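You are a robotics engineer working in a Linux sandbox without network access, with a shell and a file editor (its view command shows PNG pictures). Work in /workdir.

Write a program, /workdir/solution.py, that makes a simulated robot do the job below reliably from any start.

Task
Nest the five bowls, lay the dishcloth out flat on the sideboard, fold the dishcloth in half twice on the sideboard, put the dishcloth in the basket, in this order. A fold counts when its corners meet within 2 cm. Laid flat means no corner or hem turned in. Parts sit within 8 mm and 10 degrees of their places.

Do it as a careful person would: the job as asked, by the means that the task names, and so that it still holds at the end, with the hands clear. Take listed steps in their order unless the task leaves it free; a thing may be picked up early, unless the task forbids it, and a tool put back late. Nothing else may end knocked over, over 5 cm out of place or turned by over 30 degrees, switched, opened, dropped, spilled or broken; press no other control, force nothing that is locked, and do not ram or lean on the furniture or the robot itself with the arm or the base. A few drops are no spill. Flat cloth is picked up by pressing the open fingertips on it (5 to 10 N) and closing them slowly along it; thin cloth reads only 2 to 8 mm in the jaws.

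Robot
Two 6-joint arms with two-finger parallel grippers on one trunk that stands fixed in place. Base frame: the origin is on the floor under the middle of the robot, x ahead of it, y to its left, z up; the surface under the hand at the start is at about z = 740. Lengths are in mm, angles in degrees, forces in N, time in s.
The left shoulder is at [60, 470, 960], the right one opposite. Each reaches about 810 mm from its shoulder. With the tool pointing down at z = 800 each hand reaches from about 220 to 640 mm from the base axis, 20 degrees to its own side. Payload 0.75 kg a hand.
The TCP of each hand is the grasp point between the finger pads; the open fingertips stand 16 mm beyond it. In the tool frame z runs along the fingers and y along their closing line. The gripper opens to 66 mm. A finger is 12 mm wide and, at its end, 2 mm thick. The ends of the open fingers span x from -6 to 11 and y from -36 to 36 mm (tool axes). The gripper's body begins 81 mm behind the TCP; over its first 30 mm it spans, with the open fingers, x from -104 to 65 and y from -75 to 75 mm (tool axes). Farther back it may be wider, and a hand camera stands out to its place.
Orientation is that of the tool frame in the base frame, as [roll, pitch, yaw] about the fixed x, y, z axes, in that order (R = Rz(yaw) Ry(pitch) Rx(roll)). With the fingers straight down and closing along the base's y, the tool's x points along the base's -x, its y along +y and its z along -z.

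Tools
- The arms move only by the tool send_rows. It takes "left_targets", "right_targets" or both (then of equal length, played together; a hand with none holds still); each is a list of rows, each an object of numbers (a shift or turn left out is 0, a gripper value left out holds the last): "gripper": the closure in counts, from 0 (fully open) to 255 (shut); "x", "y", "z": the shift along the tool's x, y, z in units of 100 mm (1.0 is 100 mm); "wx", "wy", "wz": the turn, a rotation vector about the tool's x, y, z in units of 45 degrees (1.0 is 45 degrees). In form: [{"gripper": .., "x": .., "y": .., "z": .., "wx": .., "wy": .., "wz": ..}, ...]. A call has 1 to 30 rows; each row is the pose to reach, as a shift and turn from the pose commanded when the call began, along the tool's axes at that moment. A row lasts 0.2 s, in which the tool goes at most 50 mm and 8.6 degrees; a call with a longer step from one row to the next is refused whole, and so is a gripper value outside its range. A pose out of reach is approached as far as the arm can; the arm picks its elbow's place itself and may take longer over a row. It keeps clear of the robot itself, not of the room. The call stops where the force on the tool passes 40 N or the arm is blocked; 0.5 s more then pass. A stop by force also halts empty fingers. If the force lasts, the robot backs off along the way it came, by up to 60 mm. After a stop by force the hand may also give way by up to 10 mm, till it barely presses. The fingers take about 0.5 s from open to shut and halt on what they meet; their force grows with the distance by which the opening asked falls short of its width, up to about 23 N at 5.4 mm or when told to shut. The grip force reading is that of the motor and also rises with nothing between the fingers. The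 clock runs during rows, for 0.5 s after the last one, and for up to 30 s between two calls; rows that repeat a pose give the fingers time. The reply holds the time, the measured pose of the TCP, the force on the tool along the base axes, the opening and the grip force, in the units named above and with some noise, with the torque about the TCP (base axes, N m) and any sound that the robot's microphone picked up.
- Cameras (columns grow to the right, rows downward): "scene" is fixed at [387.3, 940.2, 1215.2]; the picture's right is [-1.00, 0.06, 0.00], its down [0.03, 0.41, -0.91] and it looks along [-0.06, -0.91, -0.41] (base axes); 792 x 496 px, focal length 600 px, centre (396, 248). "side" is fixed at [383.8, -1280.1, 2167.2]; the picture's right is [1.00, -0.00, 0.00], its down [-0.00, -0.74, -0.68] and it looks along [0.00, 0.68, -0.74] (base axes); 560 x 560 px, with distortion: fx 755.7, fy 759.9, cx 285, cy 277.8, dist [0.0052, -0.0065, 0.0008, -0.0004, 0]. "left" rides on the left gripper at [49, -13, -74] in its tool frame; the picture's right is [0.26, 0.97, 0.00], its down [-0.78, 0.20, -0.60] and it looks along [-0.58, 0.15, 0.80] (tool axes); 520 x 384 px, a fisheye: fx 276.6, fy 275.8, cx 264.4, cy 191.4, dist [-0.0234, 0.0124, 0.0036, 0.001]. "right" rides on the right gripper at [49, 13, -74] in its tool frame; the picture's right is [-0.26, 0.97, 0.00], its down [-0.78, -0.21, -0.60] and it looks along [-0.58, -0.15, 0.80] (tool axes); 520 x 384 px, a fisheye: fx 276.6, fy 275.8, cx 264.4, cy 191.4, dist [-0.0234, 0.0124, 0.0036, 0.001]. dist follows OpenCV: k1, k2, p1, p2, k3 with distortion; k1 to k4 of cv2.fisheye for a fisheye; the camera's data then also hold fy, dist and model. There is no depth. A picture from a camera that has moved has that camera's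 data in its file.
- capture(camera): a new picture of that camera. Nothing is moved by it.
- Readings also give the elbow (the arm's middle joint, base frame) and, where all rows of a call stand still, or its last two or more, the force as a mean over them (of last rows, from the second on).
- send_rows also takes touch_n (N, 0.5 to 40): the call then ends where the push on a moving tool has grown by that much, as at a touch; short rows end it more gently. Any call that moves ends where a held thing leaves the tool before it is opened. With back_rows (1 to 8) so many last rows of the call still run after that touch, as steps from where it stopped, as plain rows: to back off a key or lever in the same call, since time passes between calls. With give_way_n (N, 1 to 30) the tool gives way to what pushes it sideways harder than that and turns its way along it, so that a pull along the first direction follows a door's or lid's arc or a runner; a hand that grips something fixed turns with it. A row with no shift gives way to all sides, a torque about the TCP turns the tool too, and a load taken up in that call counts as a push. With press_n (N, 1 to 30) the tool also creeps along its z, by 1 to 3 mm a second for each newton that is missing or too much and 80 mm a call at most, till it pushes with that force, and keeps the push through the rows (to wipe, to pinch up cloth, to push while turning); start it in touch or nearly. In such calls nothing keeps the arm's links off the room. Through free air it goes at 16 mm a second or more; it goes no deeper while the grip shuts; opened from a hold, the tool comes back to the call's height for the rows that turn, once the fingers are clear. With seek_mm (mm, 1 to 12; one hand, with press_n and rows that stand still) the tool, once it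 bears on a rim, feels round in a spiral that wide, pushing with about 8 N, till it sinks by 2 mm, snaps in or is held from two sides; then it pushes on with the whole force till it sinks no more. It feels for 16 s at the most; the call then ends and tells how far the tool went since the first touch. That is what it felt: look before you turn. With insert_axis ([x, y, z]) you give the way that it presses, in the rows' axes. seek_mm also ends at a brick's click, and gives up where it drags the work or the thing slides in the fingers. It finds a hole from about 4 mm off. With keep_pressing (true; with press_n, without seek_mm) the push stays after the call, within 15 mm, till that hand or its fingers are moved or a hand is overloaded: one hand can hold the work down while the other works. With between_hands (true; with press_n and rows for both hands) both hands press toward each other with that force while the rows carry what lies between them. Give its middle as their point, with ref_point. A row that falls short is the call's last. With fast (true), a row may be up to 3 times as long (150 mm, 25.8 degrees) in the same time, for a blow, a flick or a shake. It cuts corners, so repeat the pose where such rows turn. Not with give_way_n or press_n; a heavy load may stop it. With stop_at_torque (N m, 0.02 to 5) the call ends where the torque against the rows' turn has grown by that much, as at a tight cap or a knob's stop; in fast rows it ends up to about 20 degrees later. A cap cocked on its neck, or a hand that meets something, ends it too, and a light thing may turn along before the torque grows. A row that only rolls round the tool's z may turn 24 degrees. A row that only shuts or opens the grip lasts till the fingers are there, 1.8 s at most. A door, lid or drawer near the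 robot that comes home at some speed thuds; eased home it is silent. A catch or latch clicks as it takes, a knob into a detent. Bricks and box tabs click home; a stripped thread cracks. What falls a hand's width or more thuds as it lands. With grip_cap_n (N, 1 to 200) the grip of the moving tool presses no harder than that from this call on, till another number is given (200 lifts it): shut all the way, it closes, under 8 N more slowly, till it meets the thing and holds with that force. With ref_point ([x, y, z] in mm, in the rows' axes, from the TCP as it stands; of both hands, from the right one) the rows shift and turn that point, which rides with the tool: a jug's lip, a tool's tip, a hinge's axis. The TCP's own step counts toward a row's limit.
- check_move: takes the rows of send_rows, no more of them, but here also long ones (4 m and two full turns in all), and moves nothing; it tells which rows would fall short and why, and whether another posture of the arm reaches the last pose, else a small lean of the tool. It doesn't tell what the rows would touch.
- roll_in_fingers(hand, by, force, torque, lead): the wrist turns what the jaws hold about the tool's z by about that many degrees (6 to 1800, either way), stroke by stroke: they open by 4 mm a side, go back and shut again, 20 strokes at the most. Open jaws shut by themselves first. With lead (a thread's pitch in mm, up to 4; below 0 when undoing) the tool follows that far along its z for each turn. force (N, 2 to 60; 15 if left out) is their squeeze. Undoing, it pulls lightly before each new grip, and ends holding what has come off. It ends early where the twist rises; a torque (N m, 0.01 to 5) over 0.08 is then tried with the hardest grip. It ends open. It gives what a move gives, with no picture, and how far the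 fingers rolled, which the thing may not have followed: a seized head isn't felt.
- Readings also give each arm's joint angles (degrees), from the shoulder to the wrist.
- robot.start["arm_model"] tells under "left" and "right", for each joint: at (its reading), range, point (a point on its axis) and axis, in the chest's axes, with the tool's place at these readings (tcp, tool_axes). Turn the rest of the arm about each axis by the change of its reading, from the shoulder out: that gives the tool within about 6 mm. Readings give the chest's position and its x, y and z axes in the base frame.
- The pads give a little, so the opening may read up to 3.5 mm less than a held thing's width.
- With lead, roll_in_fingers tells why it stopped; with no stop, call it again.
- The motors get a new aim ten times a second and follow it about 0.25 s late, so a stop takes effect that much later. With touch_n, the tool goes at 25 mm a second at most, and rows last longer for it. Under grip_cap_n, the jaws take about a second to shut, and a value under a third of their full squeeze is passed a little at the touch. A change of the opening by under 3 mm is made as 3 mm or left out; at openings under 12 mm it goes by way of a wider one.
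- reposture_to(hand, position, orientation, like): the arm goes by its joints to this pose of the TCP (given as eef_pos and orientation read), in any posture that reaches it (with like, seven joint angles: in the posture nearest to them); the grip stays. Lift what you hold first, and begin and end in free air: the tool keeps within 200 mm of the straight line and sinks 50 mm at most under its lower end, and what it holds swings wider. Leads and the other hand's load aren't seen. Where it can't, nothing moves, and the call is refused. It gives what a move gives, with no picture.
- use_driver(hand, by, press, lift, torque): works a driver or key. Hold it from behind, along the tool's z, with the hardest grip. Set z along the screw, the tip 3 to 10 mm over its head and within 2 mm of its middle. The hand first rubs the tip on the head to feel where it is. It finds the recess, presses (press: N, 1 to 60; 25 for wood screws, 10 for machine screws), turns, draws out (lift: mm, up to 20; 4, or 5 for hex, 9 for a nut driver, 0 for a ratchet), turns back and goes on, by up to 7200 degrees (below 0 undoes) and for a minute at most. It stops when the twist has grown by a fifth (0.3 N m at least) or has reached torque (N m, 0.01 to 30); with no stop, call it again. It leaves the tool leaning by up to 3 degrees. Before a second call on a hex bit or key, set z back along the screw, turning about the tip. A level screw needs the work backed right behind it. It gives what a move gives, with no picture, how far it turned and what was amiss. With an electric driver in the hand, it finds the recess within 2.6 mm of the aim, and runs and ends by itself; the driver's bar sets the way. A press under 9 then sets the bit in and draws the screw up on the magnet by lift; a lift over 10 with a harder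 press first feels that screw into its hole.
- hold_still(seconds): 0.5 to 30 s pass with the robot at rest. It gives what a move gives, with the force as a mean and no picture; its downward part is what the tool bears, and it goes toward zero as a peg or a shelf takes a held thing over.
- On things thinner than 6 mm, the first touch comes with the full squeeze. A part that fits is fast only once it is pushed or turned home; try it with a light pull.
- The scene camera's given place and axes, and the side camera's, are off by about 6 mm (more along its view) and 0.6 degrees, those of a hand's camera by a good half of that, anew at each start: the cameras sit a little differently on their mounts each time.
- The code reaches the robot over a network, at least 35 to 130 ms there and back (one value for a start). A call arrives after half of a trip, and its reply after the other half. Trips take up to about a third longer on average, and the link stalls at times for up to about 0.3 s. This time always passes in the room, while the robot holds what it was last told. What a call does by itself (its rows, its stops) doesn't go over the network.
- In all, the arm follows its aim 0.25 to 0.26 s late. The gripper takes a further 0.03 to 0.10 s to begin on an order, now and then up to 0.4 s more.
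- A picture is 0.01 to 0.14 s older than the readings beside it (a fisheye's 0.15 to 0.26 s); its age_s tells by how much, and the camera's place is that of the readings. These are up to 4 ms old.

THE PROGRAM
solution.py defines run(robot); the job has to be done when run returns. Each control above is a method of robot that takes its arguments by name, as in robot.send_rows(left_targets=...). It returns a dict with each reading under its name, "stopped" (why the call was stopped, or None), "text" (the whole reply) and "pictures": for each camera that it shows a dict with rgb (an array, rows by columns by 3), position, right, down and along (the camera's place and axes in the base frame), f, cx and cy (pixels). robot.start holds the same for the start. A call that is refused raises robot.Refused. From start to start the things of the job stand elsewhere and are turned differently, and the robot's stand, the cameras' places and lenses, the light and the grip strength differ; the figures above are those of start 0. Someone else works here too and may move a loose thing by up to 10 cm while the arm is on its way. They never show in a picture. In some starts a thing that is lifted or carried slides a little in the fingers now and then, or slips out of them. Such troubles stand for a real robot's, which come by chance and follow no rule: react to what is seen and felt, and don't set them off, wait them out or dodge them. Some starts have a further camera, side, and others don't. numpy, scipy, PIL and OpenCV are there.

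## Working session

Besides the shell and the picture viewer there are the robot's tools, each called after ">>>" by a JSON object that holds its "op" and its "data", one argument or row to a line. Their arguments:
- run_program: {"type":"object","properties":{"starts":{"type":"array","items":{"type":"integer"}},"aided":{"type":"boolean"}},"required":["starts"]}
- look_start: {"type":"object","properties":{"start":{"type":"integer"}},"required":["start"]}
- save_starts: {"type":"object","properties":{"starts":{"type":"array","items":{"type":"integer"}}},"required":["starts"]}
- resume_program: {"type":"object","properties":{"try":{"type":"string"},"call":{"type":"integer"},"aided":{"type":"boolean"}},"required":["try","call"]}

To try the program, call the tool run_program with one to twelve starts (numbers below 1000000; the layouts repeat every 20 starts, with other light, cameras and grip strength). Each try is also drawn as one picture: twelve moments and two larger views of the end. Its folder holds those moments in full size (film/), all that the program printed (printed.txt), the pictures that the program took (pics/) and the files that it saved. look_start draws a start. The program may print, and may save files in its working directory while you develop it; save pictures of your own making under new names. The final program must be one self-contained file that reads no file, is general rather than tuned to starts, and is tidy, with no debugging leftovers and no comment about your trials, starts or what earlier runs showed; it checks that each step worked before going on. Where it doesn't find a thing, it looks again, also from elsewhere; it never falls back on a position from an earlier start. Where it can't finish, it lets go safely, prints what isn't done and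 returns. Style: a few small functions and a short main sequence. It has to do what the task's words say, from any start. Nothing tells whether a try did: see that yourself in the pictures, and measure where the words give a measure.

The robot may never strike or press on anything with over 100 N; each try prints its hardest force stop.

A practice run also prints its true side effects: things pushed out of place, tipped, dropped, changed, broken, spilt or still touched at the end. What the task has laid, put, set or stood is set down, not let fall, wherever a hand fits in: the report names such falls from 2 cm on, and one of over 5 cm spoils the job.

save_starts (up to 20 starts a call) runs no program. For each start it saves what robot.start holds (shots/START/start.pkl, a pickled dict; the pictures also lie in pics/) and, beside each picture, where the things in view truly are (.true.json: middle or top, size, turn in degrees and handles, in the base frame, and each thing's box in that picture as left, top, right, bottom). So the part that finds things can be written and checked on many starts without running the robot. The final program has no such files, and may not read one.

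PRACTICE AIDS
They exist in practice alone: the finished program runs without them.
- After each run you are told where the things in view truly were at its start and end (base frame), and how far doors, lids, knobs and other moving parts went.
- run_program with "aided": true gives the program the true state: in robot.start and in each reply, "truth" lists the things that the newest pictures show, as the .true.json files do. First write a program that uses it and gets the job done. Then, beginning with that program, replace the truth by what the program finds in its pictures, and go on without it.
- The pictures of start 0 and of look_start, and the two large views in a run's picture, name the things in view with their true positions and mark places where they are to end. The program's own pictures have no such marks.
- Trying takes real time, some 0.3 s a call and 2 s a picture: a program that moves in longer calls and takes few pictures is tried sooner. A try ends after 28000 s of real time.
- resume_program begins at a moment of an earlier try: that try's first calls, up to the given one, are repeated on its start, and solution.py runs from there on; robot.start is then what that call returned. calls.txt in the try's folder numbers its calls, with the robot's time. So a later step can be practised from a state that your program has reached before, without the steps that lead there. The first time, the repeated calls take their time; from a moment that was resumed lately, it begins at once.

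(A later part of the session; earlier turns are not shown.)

```bash
cd /workdir; cat src/1_core.py
```

```text
"""Nest five bowls, spread a dishcloth, fold it in half twice and lay it in the basket.

Lengths are in mm and angles in degrees, in the robot's base frame. The arms' readings are
off by several degrees, so they are first calibrated against what the hand cameras see.
"""
import cv2
import numpy as np
from scipy.spatial.transform import Rotation

TOP = 740.0                                   # height of the sideboard's top
UP = np.array([0.0, 0.0, 1.0])
OPEN = 66.0                                   # widest opening of the fingers
TIP = np.array([3.5, 0.0, 16.0])              # middle of the fingertips, tool frame
HAND = np.array([(x, side * y, z) for side in (-1, 1) for x, y, z in [   # the hand's outermost points
    (-106, 24, -92), (-106, 24, -140), (-37, 75, -65), (37, 75, -65), (-37, 75, -105), (37, 75, -105),
    (67, 28, -70), (-32, 55, -45), (32, 55, -45), (-40, 40, -210), (40, 40, -210)]], float)


class Unfinished(Exception):
    """A step of the job could not be done."""


# ---------------------------------------------------------------- geometry

def unit(v):
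    return v / np.maximum(np.linalg.norm(v, axis=-1, keepdims=True), 1e-9)


def turn(vector):
    return Rotation.from_rotvec(vector, degrees=True).as_matrix()


def turn_vector(matrix):
    return Rotation.from_matrix(matrix).as_rotvec(degrees=True)


def level(heading):
    return np.array([np.cos(np.radians(heading)), np.sin(np.radians(heading)), 0.0])


def at(xy, height=0.0):
    """The point so high over the sideboard."""
    return np.array([xy[0], xy[1], TOP + height])


def pointing(yaw=0.0, lean=0.0, heading=0.0):
    """Tool axes: fingers down, turned by yaw, their tips then swung by lean toward heading."""
    return turn(lean * level(heading - 90)) @ turn(yaw * UP) @ np.diag([-1.0, 1.0, -1.0])


def fit(misses, expected, spread, scales, start=None):
    """Parameters that make the misses (pixels) small, outliers aside, and stay near the expected.

    One Gauss-Newton step is made for each scale, the size of miss that still counts in full."""
    x = np.array(expected if start is None else start, float)
    stiffness = (3.0 / np.asarray(spread, float)) ** 2
    for scale in scales:
        here = misses(x)
        slopes = np.array([misses(x + step) - here for step in np.eye(len(x)) * 0.02]) / 0.02
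        weighted = slopes / (1 + (here / scale) ** 2)
        x -= np.linalg.solve(weighted @ slopes.T + np.diag(stiffness),
                             weighted @ here + stiffness * (x - expected))
    return x


# ---------------------------------------------------------------- arms

class Arm:
    """One arm. Poses are (fingertip point, tool axes), corrected by the calibration."""
    JOINTS = [0, 1, 3, 4, 5, 6]
    FRICTION = np.array([0.12, 0.95, 0.35, 0.12, 0.17, 0.12])     # each joint's dead band
    GIVE = np.array([0.33, 0.36, 0.2, 0.5, 0.15, 0.8])            # its yield, degrees per N m

    def __init__(self, name, start):
        model = start["arm_model"][name]
        chest, axes = np.array(start["chest position"]), np.array(start["chest axes"])
        self.name, self.side = name, 1 if name == "left" else -1
        self.zero, self.range = (np.array(model[key])[self.JOINTS] for key in ("at", "range"))
        self.points = chest + np.array(model["point"])[self.JOINTS] @ axes
        self.axes = unit(np.array(model["axis"])[self.JOINTS] @ axes)
        self.tool = (chest + model["tcp"] @ axes,
                     Rotation.from_matrix((model["tool_axes"] @ axes).T).as_matrix())
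        self.offset = np.zeros(6)             # true joint angles less their readings
        self.read(start)
        self.rebase()
        tcp, axes, _ = self.chain(self.joints)
        picture = start["pictures"][name]
        lens = np.array([picture[key] for key in ("right", "down", "along")]).T
        self.mount = ((picture["position"] - tcp) @ axes,
                      Rotation.from_matrix(axes.T @ lens).as_matrix())

    def chain(self, joints):
        """TCP, tool axes and Jacobian at these joint angles."""
        spin, shift, points, axes = np.eye(3), np.zeros(3), [], []
        turns = turn(self.axes * (joints - self.zero)[:, None])
        for step, point, axis in zip(turns, self.points, self.axes):
            points.append(spin @ point + shift)
            axes.append(spin @ axis)
            shift, spin = shift + spin @ (point - step @ point), spin @ step
        tcp, axes = spin @ self.tool[0] + shift, np.array(axes)
        jacobian = np.vstack([np.radians(np.cross(axes, tcp - points)).T, 3 * axes.T])
        return tcp, spin @ self.tool[1], jacobian

    def solve(self, tcp, axes, joints):
        """Joint angles near the given ones for a pose of the TCP, or None."""
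        for _ in range(30):
            here, now, jacobian = self.chain(joints)
            miss = np.r_[tcp - here, 3 * turn_vector(axes @ now.T)]
            if np.linalg.norm(miss) < 0.03:
                return joints
            step = np.linalg.solve(jacobian.T @ jacobian + 0.01 * np.eye(6), jacobian.T @ miss)
            joints = joints + step / max(1.0, abs(step).max() / 25)
        return None

    def joints_for(self, pose, near):
        """Readings at which the fingertips truly have this pose, or None."""
        joints = self.solve(pose[0] - pose[1] @ TIP, pose[1], near + self.offset)
        return None if joints is None else joints - self.offset

    def pose_at(self, joints):
        tcp, axes, _ = self.chain(joints + self.offset)
        return tcp + axes @ TIP, axes

    def posture(self, pose):
        """Readings for a pose with the elbow up and the wrist not wound round, or None."""
        reach = pose[0] - self.points[0]
        bearing = -self.side * np.degrees(np.arctan2(reach[1], reach[0]))
        yaw = np.degrees(np.arctan2(-pose[1][0, 1], pose[1][1, 1]))
        joints = self.joints_for(pose, np.array([bearing, 30, 80, 0, 65, bearing + self.side * yaw]))
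        return None if joints is None else (joints + 180) % 360 - 180

    def ease(self, pose):
        """Degrees to spare in a pose before a joint limit, a stretched elbow or a straight wrist."""
        joints = self.posture(pose)
        if joints is None:
            return -90.0
        limits = np.r_[joints - self.range[:, 0], self.range[:, 1] - joints].min()
        return min(limits - 3, joints[2] - 28, joints[4] - 12)

    def read(self, reply):
        axes = Rotation.from_euler("xyz", reply[self.name + "_orientation"], degrees=True)
        joints = np.array(reply[self.name + "_joint angles"])[self.JOINTS]
        exact = self.solve(np.array(reply[self.name + "_eef_pos"]), axes.as_matrix(), joints)
        self.joints = joints if exact is None else exact
        self.width = reply[self.name + "_width"]
        self.force = np.array(reply[self.name + "_force"])
        shoulder = self.chain(self.joints)[2][:, 1]
        torque = np.degrees(shoulder[:3]) @ self.force + 1000 * shoulder[3:] / 3 @ reply[self.name + "_moment"]
        self.load = torque / np.degrees(shoulder[2])      # upward force, as the shoulder feels it

    def rebase(self):
        """Take the present readings as the command, as the robot does after a stop."""
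        self.aim = self.command = self.joints
        self.lead = np.zeros(6)               # slack taken up in the way each joint last moved
        self.sag = np.zeros(6)                # what the command needs beyond the aim

    @property
    def pose(self):
        return self.pose_at(self.joints)

    @property
    def goal(self):
        return self.pose_at(self.aim)

    def commands_along(self, poses, press):
        """Joint commands that lead through the poses, bearing down with a force, slack taken up."""
        aim, lead, commands = self.aim, self.lead, []
        for pose in poses:
            joints = self.joints_for(pose, aim)
            if joints is None:
                raise Unfinished(f"the {self.name} hand cannot reach {pose[0].round()}")
            aim, lead = joints, np.clip(lead + 5 * (joints - aim), -self.FRICTION, self.FRICTION)
            torque = -press * np.degrees(self.chain(aim)[2][2]) / 1000 if press else 0.0
            commands.append(aim + lead + self.sag + self.GIVE * torque)
        return commands, aim, lead

    def row(self, base, command):
        """The row that takes the arm from one joint command to another."""
        (tcp0, axes0, _), (tcp, axes, _) = self.chain(base), self.chain(command)
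        return np.r_[(tcp - tcp0) @ axes0 / 100, turn_vector(axes0.T @ axes) / 45]


def between(start, end, share):
    return (start[0] + share * (end[0] - start[0]),
            turn(share * turn_vector(end[1] @ start[1].T)) @ start[1])


def shifted(pose, shift):
    return pose[0] + shift, pose[1]


class Body:
    """Both arms, the link to the robot and what is known of the sideboard."""

    def __init__(self, robot):
        self.robot = robot
        self.left, self.right = Arm("left", robot.start), Arm("right", robot.start)
        self.arms = (self.left, self.right)
        self.front = self.wall = None         # x of the top's front and back edges

    def send(self, commands, grip=None, **options):
        """Play joint commands {arm: [...]}, with openings per row; False if the robot stopped."""
        trail = {arm: [arm.command] for arm in commands}
        widths = []
        for index in range(len(next(iter(commands.values())))):
            steps = [arm.row(trail[arm][-1], commands[arm][index]) for arm in commands]
            parts = int(max(max(np.linalg.norm(s[:3]) / 0.46, np.linalg.norm(s[3:]) / 0.18)
                            for s in steps)) + 1
            for arm in commands:
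                trail[arm] += list(np.linspace(trail[arm][-1], commands[arm][index], parts + 1)[1:])
            widths += [None if grip is None else grip[index]] * parts
        for first in range(0, len(widths), 30):
            targets = {}
            for arm in commands:
                rows = []
                for command, width in zip(trail[arm][first + 1:first + 31], widths[first:]):
                    row = arm.row(trail[arm][first], command).tolist()
                    rows.append(dict(zip(("x", "y", "z", "wx", "wy", "wz"), row)))
                    if width is not None:
                        rows[-1]["gripper"] = float(255 * (1 - width / OPEN))
                targets[arm.name + "_targets"] = rows
                arm.command = command
            reply = self.robot.send_rows(**targets, **options)
            for arm in self.arms:
                arm.read(reply)
            if reply["stopped"] or "out of reach" in reply["text"]:
                for arm in commands:
                    arm.rebase()
                return False
        return True

    def move(self, routes, speed=180.0, width=None, rest=1, press=0.0):
        """Take arms through their poses {arm: [...]} in step; False if the robot stopped."""
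        trails = {arm: [arm.goal] for arm in routes}
        for index in range(len(next(iter(routes.values())))):
            legs = [(trails[arm][-1], routes[arm][index]) for arm in routes]
            rows = int(max(max(np.linalg.norm(b[0] - a[0]) / (0.2 * speed),
                               np.linalg.norm(turn_vector(b[1] @ a[1].T)) / 7) for a, b in legs)) + 1
            for arm, (start, end) in zip(routes, legs):
                trails[arm] += [between(start, end, k / rows) for k in range(1, rows + 1)]
        plans = {arm: arm.commands_along(trail[1:] + trail[-1:] * rest, press)
                 for arm, trail in trails.items()}
        commands = {arm: plan[0] for arm, plan in plans.items()}
        for arm, plan in plans.items():
            arm.aim, arm.lead = plan[1:]
        count = len(next(iter(commands.values())))
        return self.send(commands, None if width is None else [width] * count)

    def go(self, routes, tolerance=None, **how):
        """Move through free air and, with a tolerance, correct until the readings are within it."""
        if not self.move(routes, **how):
            raise Unfinished("an arm met something on its way")
        for _ in range(5 if tolerance else 0):
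            off = [arm for arm in routes if np.linalg.norm(arm.pose[0] - arm.goal[0]) > tolerance]
            if not off:
                break
            for arm in off:
                miss = arm.aim - arm.joints
                arm.lead = np.where(abs(miss) > 0.1, np.sign(miss) * arm.FRICTION, arm.lead)
                arm.sag = np.clip(arm.sag + miss * (abs(miss) > 0.1), -2, 2)
            self.send({arm: [arm.aim + arm.lead + arm.sag] * 2 for arm in off})

    def fingers(self, arms, width, rows=1):
        """Bring the fingers to an opening, over so many rows."""
        widths = np.linspace(max(arm.width for arm in arms), width, rows + 1)[1:]
        return self.send({arm: [arm.command] * rows for arm in arms}, list(widths))

    def room(self, pose):
        """How far the hand stays from the wall and from the robot's stand."""
        depth = pose[0][0] + (HAND - TIP) @ pose[1][0]
        return min(self.wall - depth.max(), depth.min() - self.front + 50)

    def park_pose(self, arm):
        return at((340, 400 * arm.side), 210), pointing()

    def begin(self, arm):
        """Go to the rest pose by an absolute move, so that the command is known from here on."""
        tip, axes = self.park_pose(arm)
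        angles = Rotation.from_matrix(axes).as_euler("xyz", degrees=True)
        reply = self.robot.reposture_to(hand=arm.name, position=(tip - axes @ TIP).tolist(),
                                        orientation=angles.tolist())
        arm.read(reply)
        arm.rebase()
        arm.aim = arm.command = arm.joints_for((tip, axes), arm.joints)

    def look(self, arm):
        picture = self.robot.capture(camera=arm.name)["pictures"][arm.name]
        return View(picture, arm)
```

```bash
cd /workdir; cat src/2_view.py src/3_bowls.py src/4_cloth_view.py
```

```text
# ---------------------------------------------------------------- pictures

FINGER_CORNER = np.array([9.0, 33.0, 15.0])   # an open finger's corner nearest to the camera
FINGER_HULL = np.array([[10, -1, 16], [-2, -1, 16], [10, 3, 16], [23, 18, -40], [30, 22, -50],
                        [30, -1, -50], [-17, -1, -55], [-12, 0, -80], [10, 30, -75]], float)


class View:
    """A hand camera's picture, with the arm's state when it was taken."""

    def __init__(self, picture, arm):
        self.arm, self.joints, self.width = arm, arm.joints, arm.width
        self.rgb = cv2.GaussianBlur(picture["rgb"].astype(np.float32), (0, 0), 0.7)
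        hue, self.saturation, self.value = cv2.split(cv2.cvtColor(self.rgb, cv2.COLOR_RGB2HSV))
        self.hue = np.where(hue > 300, hue - 360, hue)
        self.focal = np.array([picture["f"], picture["fy"]])
        self.centre = np.array([picture["cx"], picture["cy"]])
        self.bend = np.r_[np.array(picture["dist"])[::-1], 1.0]
        self.place()

    def place(self):
        """Work out the camera's pose from the arm's present calibration."""
        tcp, axes, _ = self.arm.chain(self.joints + self.arm.offset)
        self.tool = tcp, axes
        self.eye, self.axes = tcp + axes @ self.arm.mount[0], axes @ self.arm.mount[1]

    def pixels(self, points):
        local = (points - self.eye) @ self.axes
        angle = np.arctan2(np.linalg.norm(local[..., :2], axis=-1), local[..., 2])[..., None]
        return unit(local[..., :2]) * angle * np.polyval(self.bend, angle ** 2) * self.focal + self.centre

    def sights(self, pixels):
        """Directions of the pixels in the camera's own axes."""
        plane = (pixels - self.centre) / self.focal
        angle = bent = np.linalg.norm(plane, axis=-1, keepdims=True)
        for _ in range(4):
            angle = bent / np.polyval(self.bend, angle ** 2)
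        return np.concatenate([unit(plane) * np.sin(angle), np.cos(angle)], axis=-1)

    def on_level(self, pixels, height=0.0):
        rays = self.sights(pixels) @ self.axes.T
        return self.eye + rays * (TOP + height - self.eye[2]) / np.minimum(rays[..., 2:], -1e-3)

    def tool_pixels(self, points):
        return self.pixels(self.tool[0] + points @ self.tool[1].T)

    def hidden(self):
        """Mask of the picture's border and of what the fingers cover."""
        mask = np.ones(self.value.shape, np.uint8)
        mask[2:-2, 2:-2] = self.value[2:-2, 2:-2] < 12
        share = np.linspace(0, 1, 12)[:, None, None, None]
        for side in (-1, 1):
            hull = (FINGER_HULL + [0, self.width / 2, 0]) * [1, side, 1]
            lines = (hull[:, None] * share + hull * (1 - share)).reshape(-1, 3)
            cv2.fillConvexPoly(mask, cv2.convexHull(self.tool_pixels(lines).astype(np.int32)), 1)
        return grow(mask, 3)

    def coloured(self, low, high, least, most=1.0):
        """Mask of a range of hue and saturation."""
        return ((self.hue >= low) & (self.hue <= high) & (self.saturation >= least)
                & (self.saturation <= most) & (self.value > 20))

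    def outline(self, contour, barred):
        """Sub-pixel sights along a contour, off the barred mask, weighted by the edge's sharpness."""
        along = np.roll(contour, -4, 0) - np.roll(contour, 4, 0)
        keep = ~barred[contour[:, 1], contour[:, 0]] & (np.arange(len(contour)) % 3 == 0)
        points, across = contour[keep], unit(along[keep, ::-1] * [-1.0, 1.0])
        if len(points) < 8:
            return np.zeros((0, 3)), np.zeros(0)
        steps = np.arange(-3, 3.1, 0.25)
        profile = sample(self.rgb, points[:, None] + across[:, None] * steps[:, None])
        slope = np.linalg.norm(profile[:, 4:] - profile[:, :-4], axis=2)
        peak = np.maximum(slope - 0.85 * slope.max(1, keepdims=True), 0) + 1e-9
        shift = peak @ steps[2:-2] / peak.sum(1)
        return self.sights(points + across * shift[:, None]), np.clip(slope.max(1) / 15, 0.1, 1)


def sample(image, pixels):
    pixels = pixels.astype(np.float32)
    return cv2.remap(image, pixels[..., 0], pixels[..., 1], cv2.INTER_LINEAR)


def disc(radius):
    return cv2.getStructuringElement(cv2.MORPH_ELLIPSE, (2 * radius + 1,) * 2)


def grow(mask, radius):
    return cv2.dilate(mask.astype(np.uint8), disc(radius)) > 0


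def shrink(mask, radius):
    return cv2.erode(mask.astype(np.uint8), disc(radius)) > 0


def contours(mask, least_area):
    """Outer contours of a mask, the largest first."""
    found, _ = cv2.findContours(mask.astype(np.uint8), cv2.RETR_EXTERNAL, cv2.CHAIN_APPROX_NONE)
    found = sorted(found, key=cv2.contourArea, reverse=True)
    return [contour[:, 0] for contour in found if cv2.contourArea(contour) >= least_area]


# ---------------------------------------------------------------- seeing the bowls

class Bowl:
    """A bowl of the set: a cone's frustum of known size and colour, and where its foot is."""

    def __init__(self, name, rim, height, foot, colour):
        self.name, self.rim, self.height, self.colour = name, rim, height, colour
        self.flare = (rim - foot) / height
        self.place = None

    def blob(self, view, within):
        """Contour of the largest patch of its colour near its place (anywhere, if that is unknown)."""
        mask = shrink(grow(view.coloured(*self.colour), 1), 1)
        best, best_size = None, 0.0
        for contour in contours(mask, 120):
            middle = view.on_level(contour.mean(0), 0.7 * self.height)
            if self.place is not None and np.linalg.norm((middle - self.place)[:2]) > within:
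                continue
            filled = cv2.fillPoly(np.zeros(mask.shape, np.uint8), [contour], 1)
            size = (cv2.distanceTransform(filled, cv2.DIST_L2, 3).max()
                    * np.linalg.norm(middle - view.eye) / view.focal[0])
            if best_size < size < 1.6 * self.rim and size > (0.25 if within < 99 else 0.62) * self.rim:
                best, best_size = contour, size
        return best

    def barred(self, view, bowls):
        """Mask of where the fingers or a bowl that stands elsewhere may cut its outline."""
        mask = view.hidden()
        for other in bowls:
            if other is not self and np.linalg.norm((other.place - self.place)[:2]) > 25:
                mask |= grow(shrink(view.coloured(*other.colour), 2), 4)
        return mask

    def sightings(self, view, bowls, within):
        """Sights along its outline, and their weights."""
        contour = self.blob(view, within)
        if contour is None:
            return np.zeros((0, 3)), np.zeros(0)
        return view.outline(contour, self.barred(view, bowls))

    def misses(self, view, sights, foot, axes=np.eye(3)):
        """By how many pixels the sights pass outside its silhouette, with its foot there."""
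        eye, rays = (view.eye - foot) @ axes, sights @ view.axes.T @ axes
        drift = rays[:, :2] / np.minimum(rays[:, 2:], -0.02)
        start, pace = eye[:2] - drift * eye[2], np.linalg.norm(drift, axis=1) + 1e-9
        along = (start * drift).sum(1) / pace
        aside = np.sqrt(np.maximum((start ** 2).sum(1) - along ** 2, 0))
        ratio = np.minimum(self.flare / pace, 0.9999)
        height = np.clip((aside * ratio / np.sqrt(1 - ratio ** 2) - along) / pace, 0, self.height)
        point = start + drift * height[:, None]
        gap = np.linalg.norm(point, axis=1) - self.rim + self.flare * (self.height - height)
        distance = np.hypot(np.linalg.norm(point - eye[:2], axis=1), eye[2] - height)
        return gap / np.hypot(1, (unit(point) * drift).sum(1)) / distance * view.focal[0]


def bowl_set():
    """The five bowls, the largest first."""
    return [Bowl("blue", 55.7, 50.3, 46.2, (196, 240, 0.30)),
            Bowl("green", 47.7, 46.4, 37.8, (76, 160, 0.30)),
            Bowl("yellow", 40.2, 42.5, 30.8, (34, 64, 0.68)),
            Bowl("orange", 32.2, 38.6, 22.9, (14, 31, 0.72)),
            Bowl("red", 24.4, 34.8, 14.8, (-14, 12, 0.63))]


# ---------------------------------------------------------------- calibration

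SURVEY = {  # fingertip place, yaw, lean and its heading: varied enough to tell the joints apart
    "right": [((380, -280, 960), 0, 0, 0), ((430, -90, 950), 90, 40, 90), ((380, 30, 975), 60, 25, 80),
              ((335, 20, 970), 20, 38, 80), ((370, 70, 895), 45, 35, 70), ((420, 90, 870), 90, 35, 70),
              ((370, -60, 885), 90, 0, 0), ((430, -30, 850), 0, 20, 0)],
    "left": [((365, 120, 900), -30, 22, -70), ((435, 150, 900), 60, 25, 90), ((405, 170, 925), 20, 22, 90),
             ((470, 260, 935), 0, -15, 0), ((435, 325, 875), -70, 20, -90), ((385, 255, 865), 0, 20, 0),
             ((400, 200, 865), -90, 0, 0), ((370, 250, 980), 0, 0, 0)]}
WOOD = (16, 44, 0.27, 0.68)


def finger_corners(views):
    """Pixels of the two open fingers' corners: the dark shapes that stay put in all the views."""
    steady = np.percentile([view.value for view in views], 75, axis=0).astype(np.float32)
    corners = []
    for side in (-1, 1):
        corner = FINGER_CORNER * [1, side, 1]
        expected, beyond = views[0].tool_pixels(np.array([corner, corner + [1.2, -0.6 * side, 0.6]]))
        left, top = expected.astype(int) - 40
        window = cv2.resize(steady[top:top + 100, left:left + 80], None, fx=4, fy=4)
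        split, _ = cv2.threshold(window.astype(np.uint8), 0, 1, cv2.THRESH_OTSU)
        split = (np.median(window[window <= split]) + np.percentile(window[window > split], 15)) / 2
        contour = contours(window < split, 0)[0]
        ahead = contour @ unit(beyond - expected)
        corners.append((contour[ahead > ahead.max() - 2].mean(0) - 1.5) / 4 + (left, top))
    return np.array(corners)


def board_sightings(view, bowls):
    """Sights along the outline of the bare wood."""
    barred = view.hidden()
    for bowl in bowls:
        barred |= grow(shrink(view.coloured(*bowl.colour), 1), 6)
    found = [view.outline(contour, barred)[0] for contour in contours(shrink(grow(
        view.coloured(*WOOD), 1), 1), 1500)]
    sights = np.vstack(found + [np.zeros((0, 3))])
    rays = sights @ view.axes.T
    points = view.eye + rays * (TOP - view.eye[2]) / np.minimum(rays[:, 2:], -1e-3)
    near = (np.linalg.norm(points - view.eye, axis=1) < 550) & (abs(points[:, 1]) < 420)
    return sights[near], points[near, 0]


def commonest(values, low, high):
    marks = np.arange(low, high)
    return float(marks[np.argmax([(abs(values - mark) < 3).sum() for mark in marks])])


def adjust(body, bowls, views, nominal, corners, state, within, scales):
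    """Fit joint offsets, camera mounts, the bowls' places and the top's edges to all the views."""
    def apply(x):
        for arm, part in zip(body.arms, (x[:12], x[12:24])):
            arm.offset = part[:6]
            arm.mount = (nominal[arm][0] + part[6:9], nominal[arm][1] @ turn(part[9:]))
        for bowl, xy in zip(bowls, x[24:34].reshape(5, 2)):
            bowl.place = at(xy)
        body.front, body.wall = x[34:]
        for view in views:
            view.place()

    def residuals(x):
        apply(x)
        parts = []
        for arm in body.arms:
            view = next(view for view in views if view.arm is arm)
            miss = view.tool_pixels(FINGER_CORNER * [[1, -1, 1], [1, 1, 1]]) - corners[arm]
            parts += [miss.ravel() / 2] * 60
        parts += [bowl.misses(view, sights, bowl.place) * weight for view, bowl, sights, weight in rims]
        for view, edge, sights in edges:
            normal = unit(np.cross([0, 1, 0], at((x[34 + edge], 0)) - view.eye))
            parts.append(0.6 * view.focal[0] * sights @ view.axes.T @ normal)
        return np.concatenate(parts)

    apply(state)
    rims = [(view, bowl, *bowl.sightings(view, bowls, within)) for view in views for bowl in bowls]
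    wood = [(view, *board_sightings(view, bowls)) for view in views]
    depths = np.concatenate([xs for _, _, xs in wood])
    state = np.r_[state[:34], commonest(depths, 200, 320), commonest(depths, 580, 700)]
    edges = [(view, edge, sights[abs(xs - state[34 + edge]) < within / 4])
             for view, sights, xs in wood for edge in (0, 1) if within < 60]
    spread = np.r_[np.tile([3, 2, 2, 6, 3, 5, 5, 5, 5, 0.35, 0.35, 0.35], 2), np.full(12, 40.0)]
    state = fit(residuals, np.r_[np.zeros(24), state[24:]], spread, scales, state)
    apply(state)
    return state


def calibrate(body, bowls, views):
    nominal = {arm: arm.mount for arm in body.arms}
    corners = {arm: finger_corners([view for view in views if view.arm is arm]) for arm in body.arms}
    places = []
    for bowl in bowls:
        blobs = [(view, bowl.blob(view, np.inf)) for view in views]
        seen = [view.on_level(blob.mean(0), 0.7 * bowl.height) for view, blob in blobs if blob is not None]
        if len(seen) < 2:
            raise Unfinished(f"the {bowl.name} bowl was not found")
        places += list(np.median(seen, axis=0)[:2])
    state = np.r_[np.zeros(24), places, 0, 0]
    for within, scales in ((90, np.geomspace(30, 3, 8)), (50, (3, 2, 1.5, 1)), (30, [0.7] * 6)):
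        state = adjust(body, bowls, views, nominal, corners, state, within, scales)


def survey(body):
    """Pictures of the sideboard from both hands in varied postures."""
    views = []
    for arm in (body.right, body.left):
        for place, *angles in SURVEY[arm.name]:
            body.go({arm: [(np.array(place, float), pointing(*angles))]}, rest=2, width=OPEN)
            arm.sag = arm.sag + 0.3 * (arm.aim - arm.joints)
            views.append(body.look(arm))
        if arm is body.right:
            body.go({arm: [body.park_pose(arm)]})
    return views


# ---------------------------------------------------------------- nesting the bowls

BITE = 11.0                                   # how far the fingertips go down a bowl's wall
CARRY = 62.0                                  # height of a carried bowl's foot: over all the rims
NARROWING = np.geomspace(12, 0.8, 10)


def find_bowl(view, bowl, bowls, within=130):
    """Update the bowl's place from a view; False if it does not show there, standing upright."""
    sights, weights = bowl.sightings(view, bowls, within)
    if len(sights) < 18:
        return False
    height = bowl.place[2] - TOP
    middle = view.on_level(bowl.blob(view, within).mean(0), height + 0.7 * bowl.height)
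    best, best_count = None, 0
    for start in (bowl.place, middle):
        xy = fit(lambda xy: bowl.misses(view, sights, at(xy, height)) * weights,
                 start[:2], (60, 60), NARROWING)
        count = (abs(bowl.misses(view, sights, at(xy, height))) < 2.5).sum()
        if count > best_count:
            best, best_count = xy, count
    span = bowl.rim / np.linalg.norm(middle - view.eye) * view.focal[0]
    if best_count < max(0.45 * len(sights), 0.4 * span):
        return False
    bowl.place = at(best, height)
    return True


def overlook(body, arm, point, distance=230):
    """A view of a point from as nearly straight above as the arm allows."""
    sight = np.array([-0.33, 0.08 * arm.side, 0.94])
    bearing = np.degrees(np.arctan2(*(point - arm.points[0])[1::-1]))
    for lean, heading in ((-16, 0), (-8, 0), (0, 0), (10, bearing), (20, bearing), (30, bearing)):
        axes = pointing(0, lean, heading)
        pose = point - axes @ (distance * sight + arm.mount[0] - TIP), axes
        if arm.ease(pose) > 8 and body.room(pose) > 15:
            break
    travel(body, arm, pose, rest=2, width=OPEN)
    return body.look(arm)


def travel(body, arm, pose, clearance=75.0, **how):
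    """Go to a pose by a way on which the fingertips keep a height over the sideboard."""
    start, end = [(at(p, max(p[2] - TOP, clearance)), axes) for p, axes in (arm.goal, pose)]
    route = [start] if start[0][2] > arm.goal[0][2] + 1 else []
    joints = arm.posture(pose)
    if joints is not None and abs(joints - arm.aim)[5] > 80:
        for share in (1 / 3, 2 / 3):
            route.append((between(start, end, share)[0], arm.pose_at(arm.aim + share * (joints - arm.aim))[1]))
    route += [end] if end[0][2] > pose[0][2] + 1 else []
    body.go({arm: route + [pose]}, **how)


def search_bowl(body, arm, bowl, bowls):
    """Look for a bowl from over its last place, then from over other parts of the sideboard."""
    for point in (bowl.place, at((400, 330)), at((520, 300)), at((480, 150)), at((360, 150))):
        view = overlook(body, arm, point + 25 * UP, 270)
        for other in bowls:
            if other is not bowl and other.place[2] == TOP:
                find_bowl(view, other, bowls)
        if find_bowl(view, bowl, bowls, 250):
            return
    raise Unfinished(f"the {bowl.name} bowl was not found standing upright")


def rim_grip(bowl, foot, bearing, flip, lean):
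    """Pose of the fingers astride the bowl's wall, on the side that the bearing names."""
    out = level(bearing)
    down, across = -unit(UP + bowl.flare * out), flip * unit(out - bowl.flare * UP)
    axes = np.column_stack([np.cross(across, down), across, down]) @ turn([0, lean, 0])
    return foot + UP * (bowl.height - BITE) + out * (bowl.rim - 1.3 - bowl.flare * BITE), axes


def plan_grip(body, arm, bowl, host, standing):
    """Choose (bearing, flip, lean) to take a bowl and the bearing at which to set it in its host."""
    def cost(foot, bearing, flip, lean):
        pose = rim_grip(bowl, foot, bearing, flip, lean)
        facing = np.degrees(np.arccos(np.clip(-unit(pose[1][:2, 0])[0], -1, 1)))
        if body.room(pose) < 8 or facing > 125:
            return np.inf
        ease = min(arm.ease(pose), arm.ease(shifted(pose, CARRY * UP)))
        return (np.inf if ease < 0 else max(0, 25 - ease) + max(0, 30 - body.room(pose))
                + 0.2 * abs(lean) + 0.02 * facing)

    def crowding(bearing):
        finger = bowl.place + level(bearing) * (bowl.rim + 12)
        gap = min(np.linalg.norm((other.place - finger)[:2]) - other.rim for other in standing)
        return 3 * max(0, 22 - gap)

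    plans = []
    for flip in (-1, 1):
        for lean in (0, -12, 12, -24, 24):
            picks = {b: cost(bowl.place, b, flip, lean) + crowding(b) for b in range(0, 360, 15)}
            puts = {b: cost(host.place, b, flip, lean) for b in range(0, 360, 15)}
            for pick in picks:
                for put in puts:
                    swing = abs((put - pick + 180) % 360 - 180)
                    if swing <= 90:
                        plans.append((picks[pick] + puts[put] + 0.05 * swing, pick, flip, lean, put))
    if not np.isfinite(min(plans)[0]):
        raise Unfinished(f"the {bowl.name} bowl is out of reach")
    return min(plans)[1:]


def held_pose(view, bowl, bowls, grip):
    """Foot and axes of a held bowl as seen from the fingertips, or None if it is not in them."""
    tip, axes = view.tool[0] + view.tool[1] @ TIP, view.tool[1]
    gripped = rim_grip(bowl, np.zeros(3), *grip)

    def hanging(x):
        spin = turn(x[3:]) @ gripped[1].T
        return x[:3] - spin @ gripped[0], spin

    def misses(x):
        foot, spin = hanging(x)
        return bowl.misses(view, sights, tip + axes @ foot, axes @ spin)

    contour = contours(shrink(grow(view.coloured(*bowl.colour), 1), 1), 1500)
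    if not contour:
        return None
    sights, weights = view.outline(np.vstack(contour[:2]), bowl.barred(view, bowls))
    if len(sights) < 15:
        return None
    x = fit(lambda x: misses(x) * weights, np.zeros(6), (1, 0.4, 2, 1.5, 6, 1.5), 2 * NARROWING)
    trace("held", bowl.name, x.round(1), len(sights), (abs(misses(x)) < 3).mean().round(2))
    if (abs(misses(x)) < 3).mean() < 0.35 or x[2] > BITE + 4:
        return None
    return hanging(x)


def pick_bowl(body, arm, bowl, bowls, host):
    """Take a bowl by its rim and lift it; the grip and the bearing planned for setting it down."""
    standing = [other for other in bowls if other is not bowl]
    for _ in range(5):
        planned = bowl.place
        *grip, put = plan_grip(body, arm, bowl, host, standing)
        lift = UP * (68 + BITE - bowl.height)
        travel(body, arm, shifted(rim_grip(bowl, planned, *grip), lift), width=OPEN, tolerance=2.5, rest=2)
        if not find_bowl(body.look(arm), bowl, bowls):
            search_bowl(body, arm, bowl, bowls)
        elif np.linalg.norm(bowl.place - planned) < 12:
            break
    else:
        raise Unfinished(f"the {bowl.name} bowl could not be lined up")
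    trace("pick", bowl.name, bowl.place.round(1), (bowl.place - planned).round(1), grip, put)
    pose = rim_grip(bowl, bowl.place, *grip)
    body.fingers([arm], 22)
    body.go({arm: [shifted(pose, 22 * unit(UP + bowl.flare * level(grip[0]))), pose]}, speed=70, tolerance=1.2)
    trace("at", (arm.pose[0] - pose[0]).round(1), arm.force)
    body.fingers([arm], 0, rows=4)
    body.go({arm: [shifted(pose, CARRY * UP)]}, speed=90, rest=2)
    return grip, put


def nest_one(body, arm, bowl, bowls, host):
    """Carry a bowl over its host and lower it in; False if it left the fingers on the way."""
    grip, put = pick_bowl(body, arm, bowl, bowls, host)
    base = bowls[0]
    seat = base.height - bowl.height
    if held_pose(body.look(arm), bowl, bowls, grip) is None:
        return False
    body.go({arm: [rim_grip(bowl, at(host.place, CARRY), put, *grip[1:])]}, speed=130, tolerance=2, rest=2)
    view = body.look(arm)
    held = held_pose(view, bowl, bowls, grip)
    if held is None:
        return False
    before = base.place
    if find_bowl(view, base, bowls):
        trace("base", (base.place - before).round(1))
        base.place = before
    tilt = np.cross(arm.goal[1] @ held[1][:, 2], UP)
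    axes = turn(unit(tilt) * np.degrees(np.arcsin(np.linalg.norm(tilt)))) @ arm.goal[1]

    def pose(height):
        return at((host.place + base.place) / 2, height) - axes @ held[0], axes

    body.go({arm: [pose(CARRY), pose(seat + 22)]}, speed=80, tolerance=1.2)
    body.go({arm: [pose(seat + 5)]}, speed=40)
    trace("put", (arm.pose[0] - arm.goal[0]).round(1), arm.force, arm.width)
    body.go({arm: [shifted(arm.goal, -2 * level(put))]}, width=8, rest=3)
    body.go({arm: [shifted(arm.goal, 25 * unit(UP + bowl.flare * level(put)))]}, speed=60, rest=0)
    bowl.place = at(host.place, seat)
    return True


def nest_bowls(body, bowls):
    arm = body.left
    for host, bowl in zip(bowls, bowls[1:]):
        for _ in range(4):
            if nest_one(body, arm, bowl, bowls, host):
                view = overlook(body, arm, at(host.place, 50), 190)
                for each in bowls[:bowls.index(bowl) + 1]:
                    trace("nested", each.name, find_bowl(view, each, bowls), each.place.round(1))
                break
            body.fingers([arm], OPEN)
            search_bowl(body, arm, bowl, bowls)
        else:
            raise Unfinished(f"the {bowl.name} bowl could not be nested")



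def slide_nest(body, bowls, y):
    """Push the nest along the sideboard to y, cradled between the open fingertips."""
    arm, base = body.left, bowls[0]

    def cradle(foot_y, height):
        return at((base.place[0], foot_y - 44), height), pointing(90, 24, 90)

    travel(body, arm, cradle(base.place[1] - 22, 75), width=OPEN)
    body.go({arm: [cradle(base.place[1] - 16, 18)]}, speed=70, tolerance=2)
    body.look(arm)
    body.go({arm: [cradle(y, 18)]}, speed=40, rest=2)
    trace(arm.force, (arm.pose[0] - arm.goal[0]).round(1))
    body.look(arm)
    body.go({arm: [cradle(y - 20, 22), cradle(y - 25, 80)]}, speed=70)
    for bowl in bowls:
        bowl.place = np.array([base.place[0], y, bowl.place[2]])
# ---------------------------------------------------------------- seeing the cloth

CHECK = 20.0                                  # side of the cloth's checks; it creases along their borders


def nearest_border(view, point, heading):
    """The border between checks that passes a point most closely, across a heading; None if unclear."""
    along, aside = np.meshgrid(np.arange(-40, 40.0), np.arange(-14, 15.0, 2))
    hidden = view.hidden().astype(np.float32)
    redness = np.log((view.rgb[..., 0] + 5) / (view.rgb[..., 1] + 5))
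    best = 0.0
    for slant in np.arange(-0.3, 0.31, 0.06):
        pixels = view.pixels(point + (along + slant * aside)[..., None] * level(heading)
                             + aside[..., None] * level(heading + 90))
        weight = (1 - sample(hidden, pixels)) * np.cos(along * np.pi / 82)
        values = sample(redness, pixels)
        values -= (values * weight).sum(1, keepdims=True) / (weight.sum(1, keepdims=True) + 1e-6)
        wave = (values * weight * np.exp(1j * np.pi * along / CHECK)).sum()
        clarity = abs(wave) / np.sqrt((values ** 2 * weight).sum() * weight.sum() + 1e-6)
        if clarity > best:
            best, offset = clarity, (np.angle(wave) / np.pi * CHECK) % CHECK - CHECK / 2
    return point + offset * level(heading) if best > 0.4 else None
```

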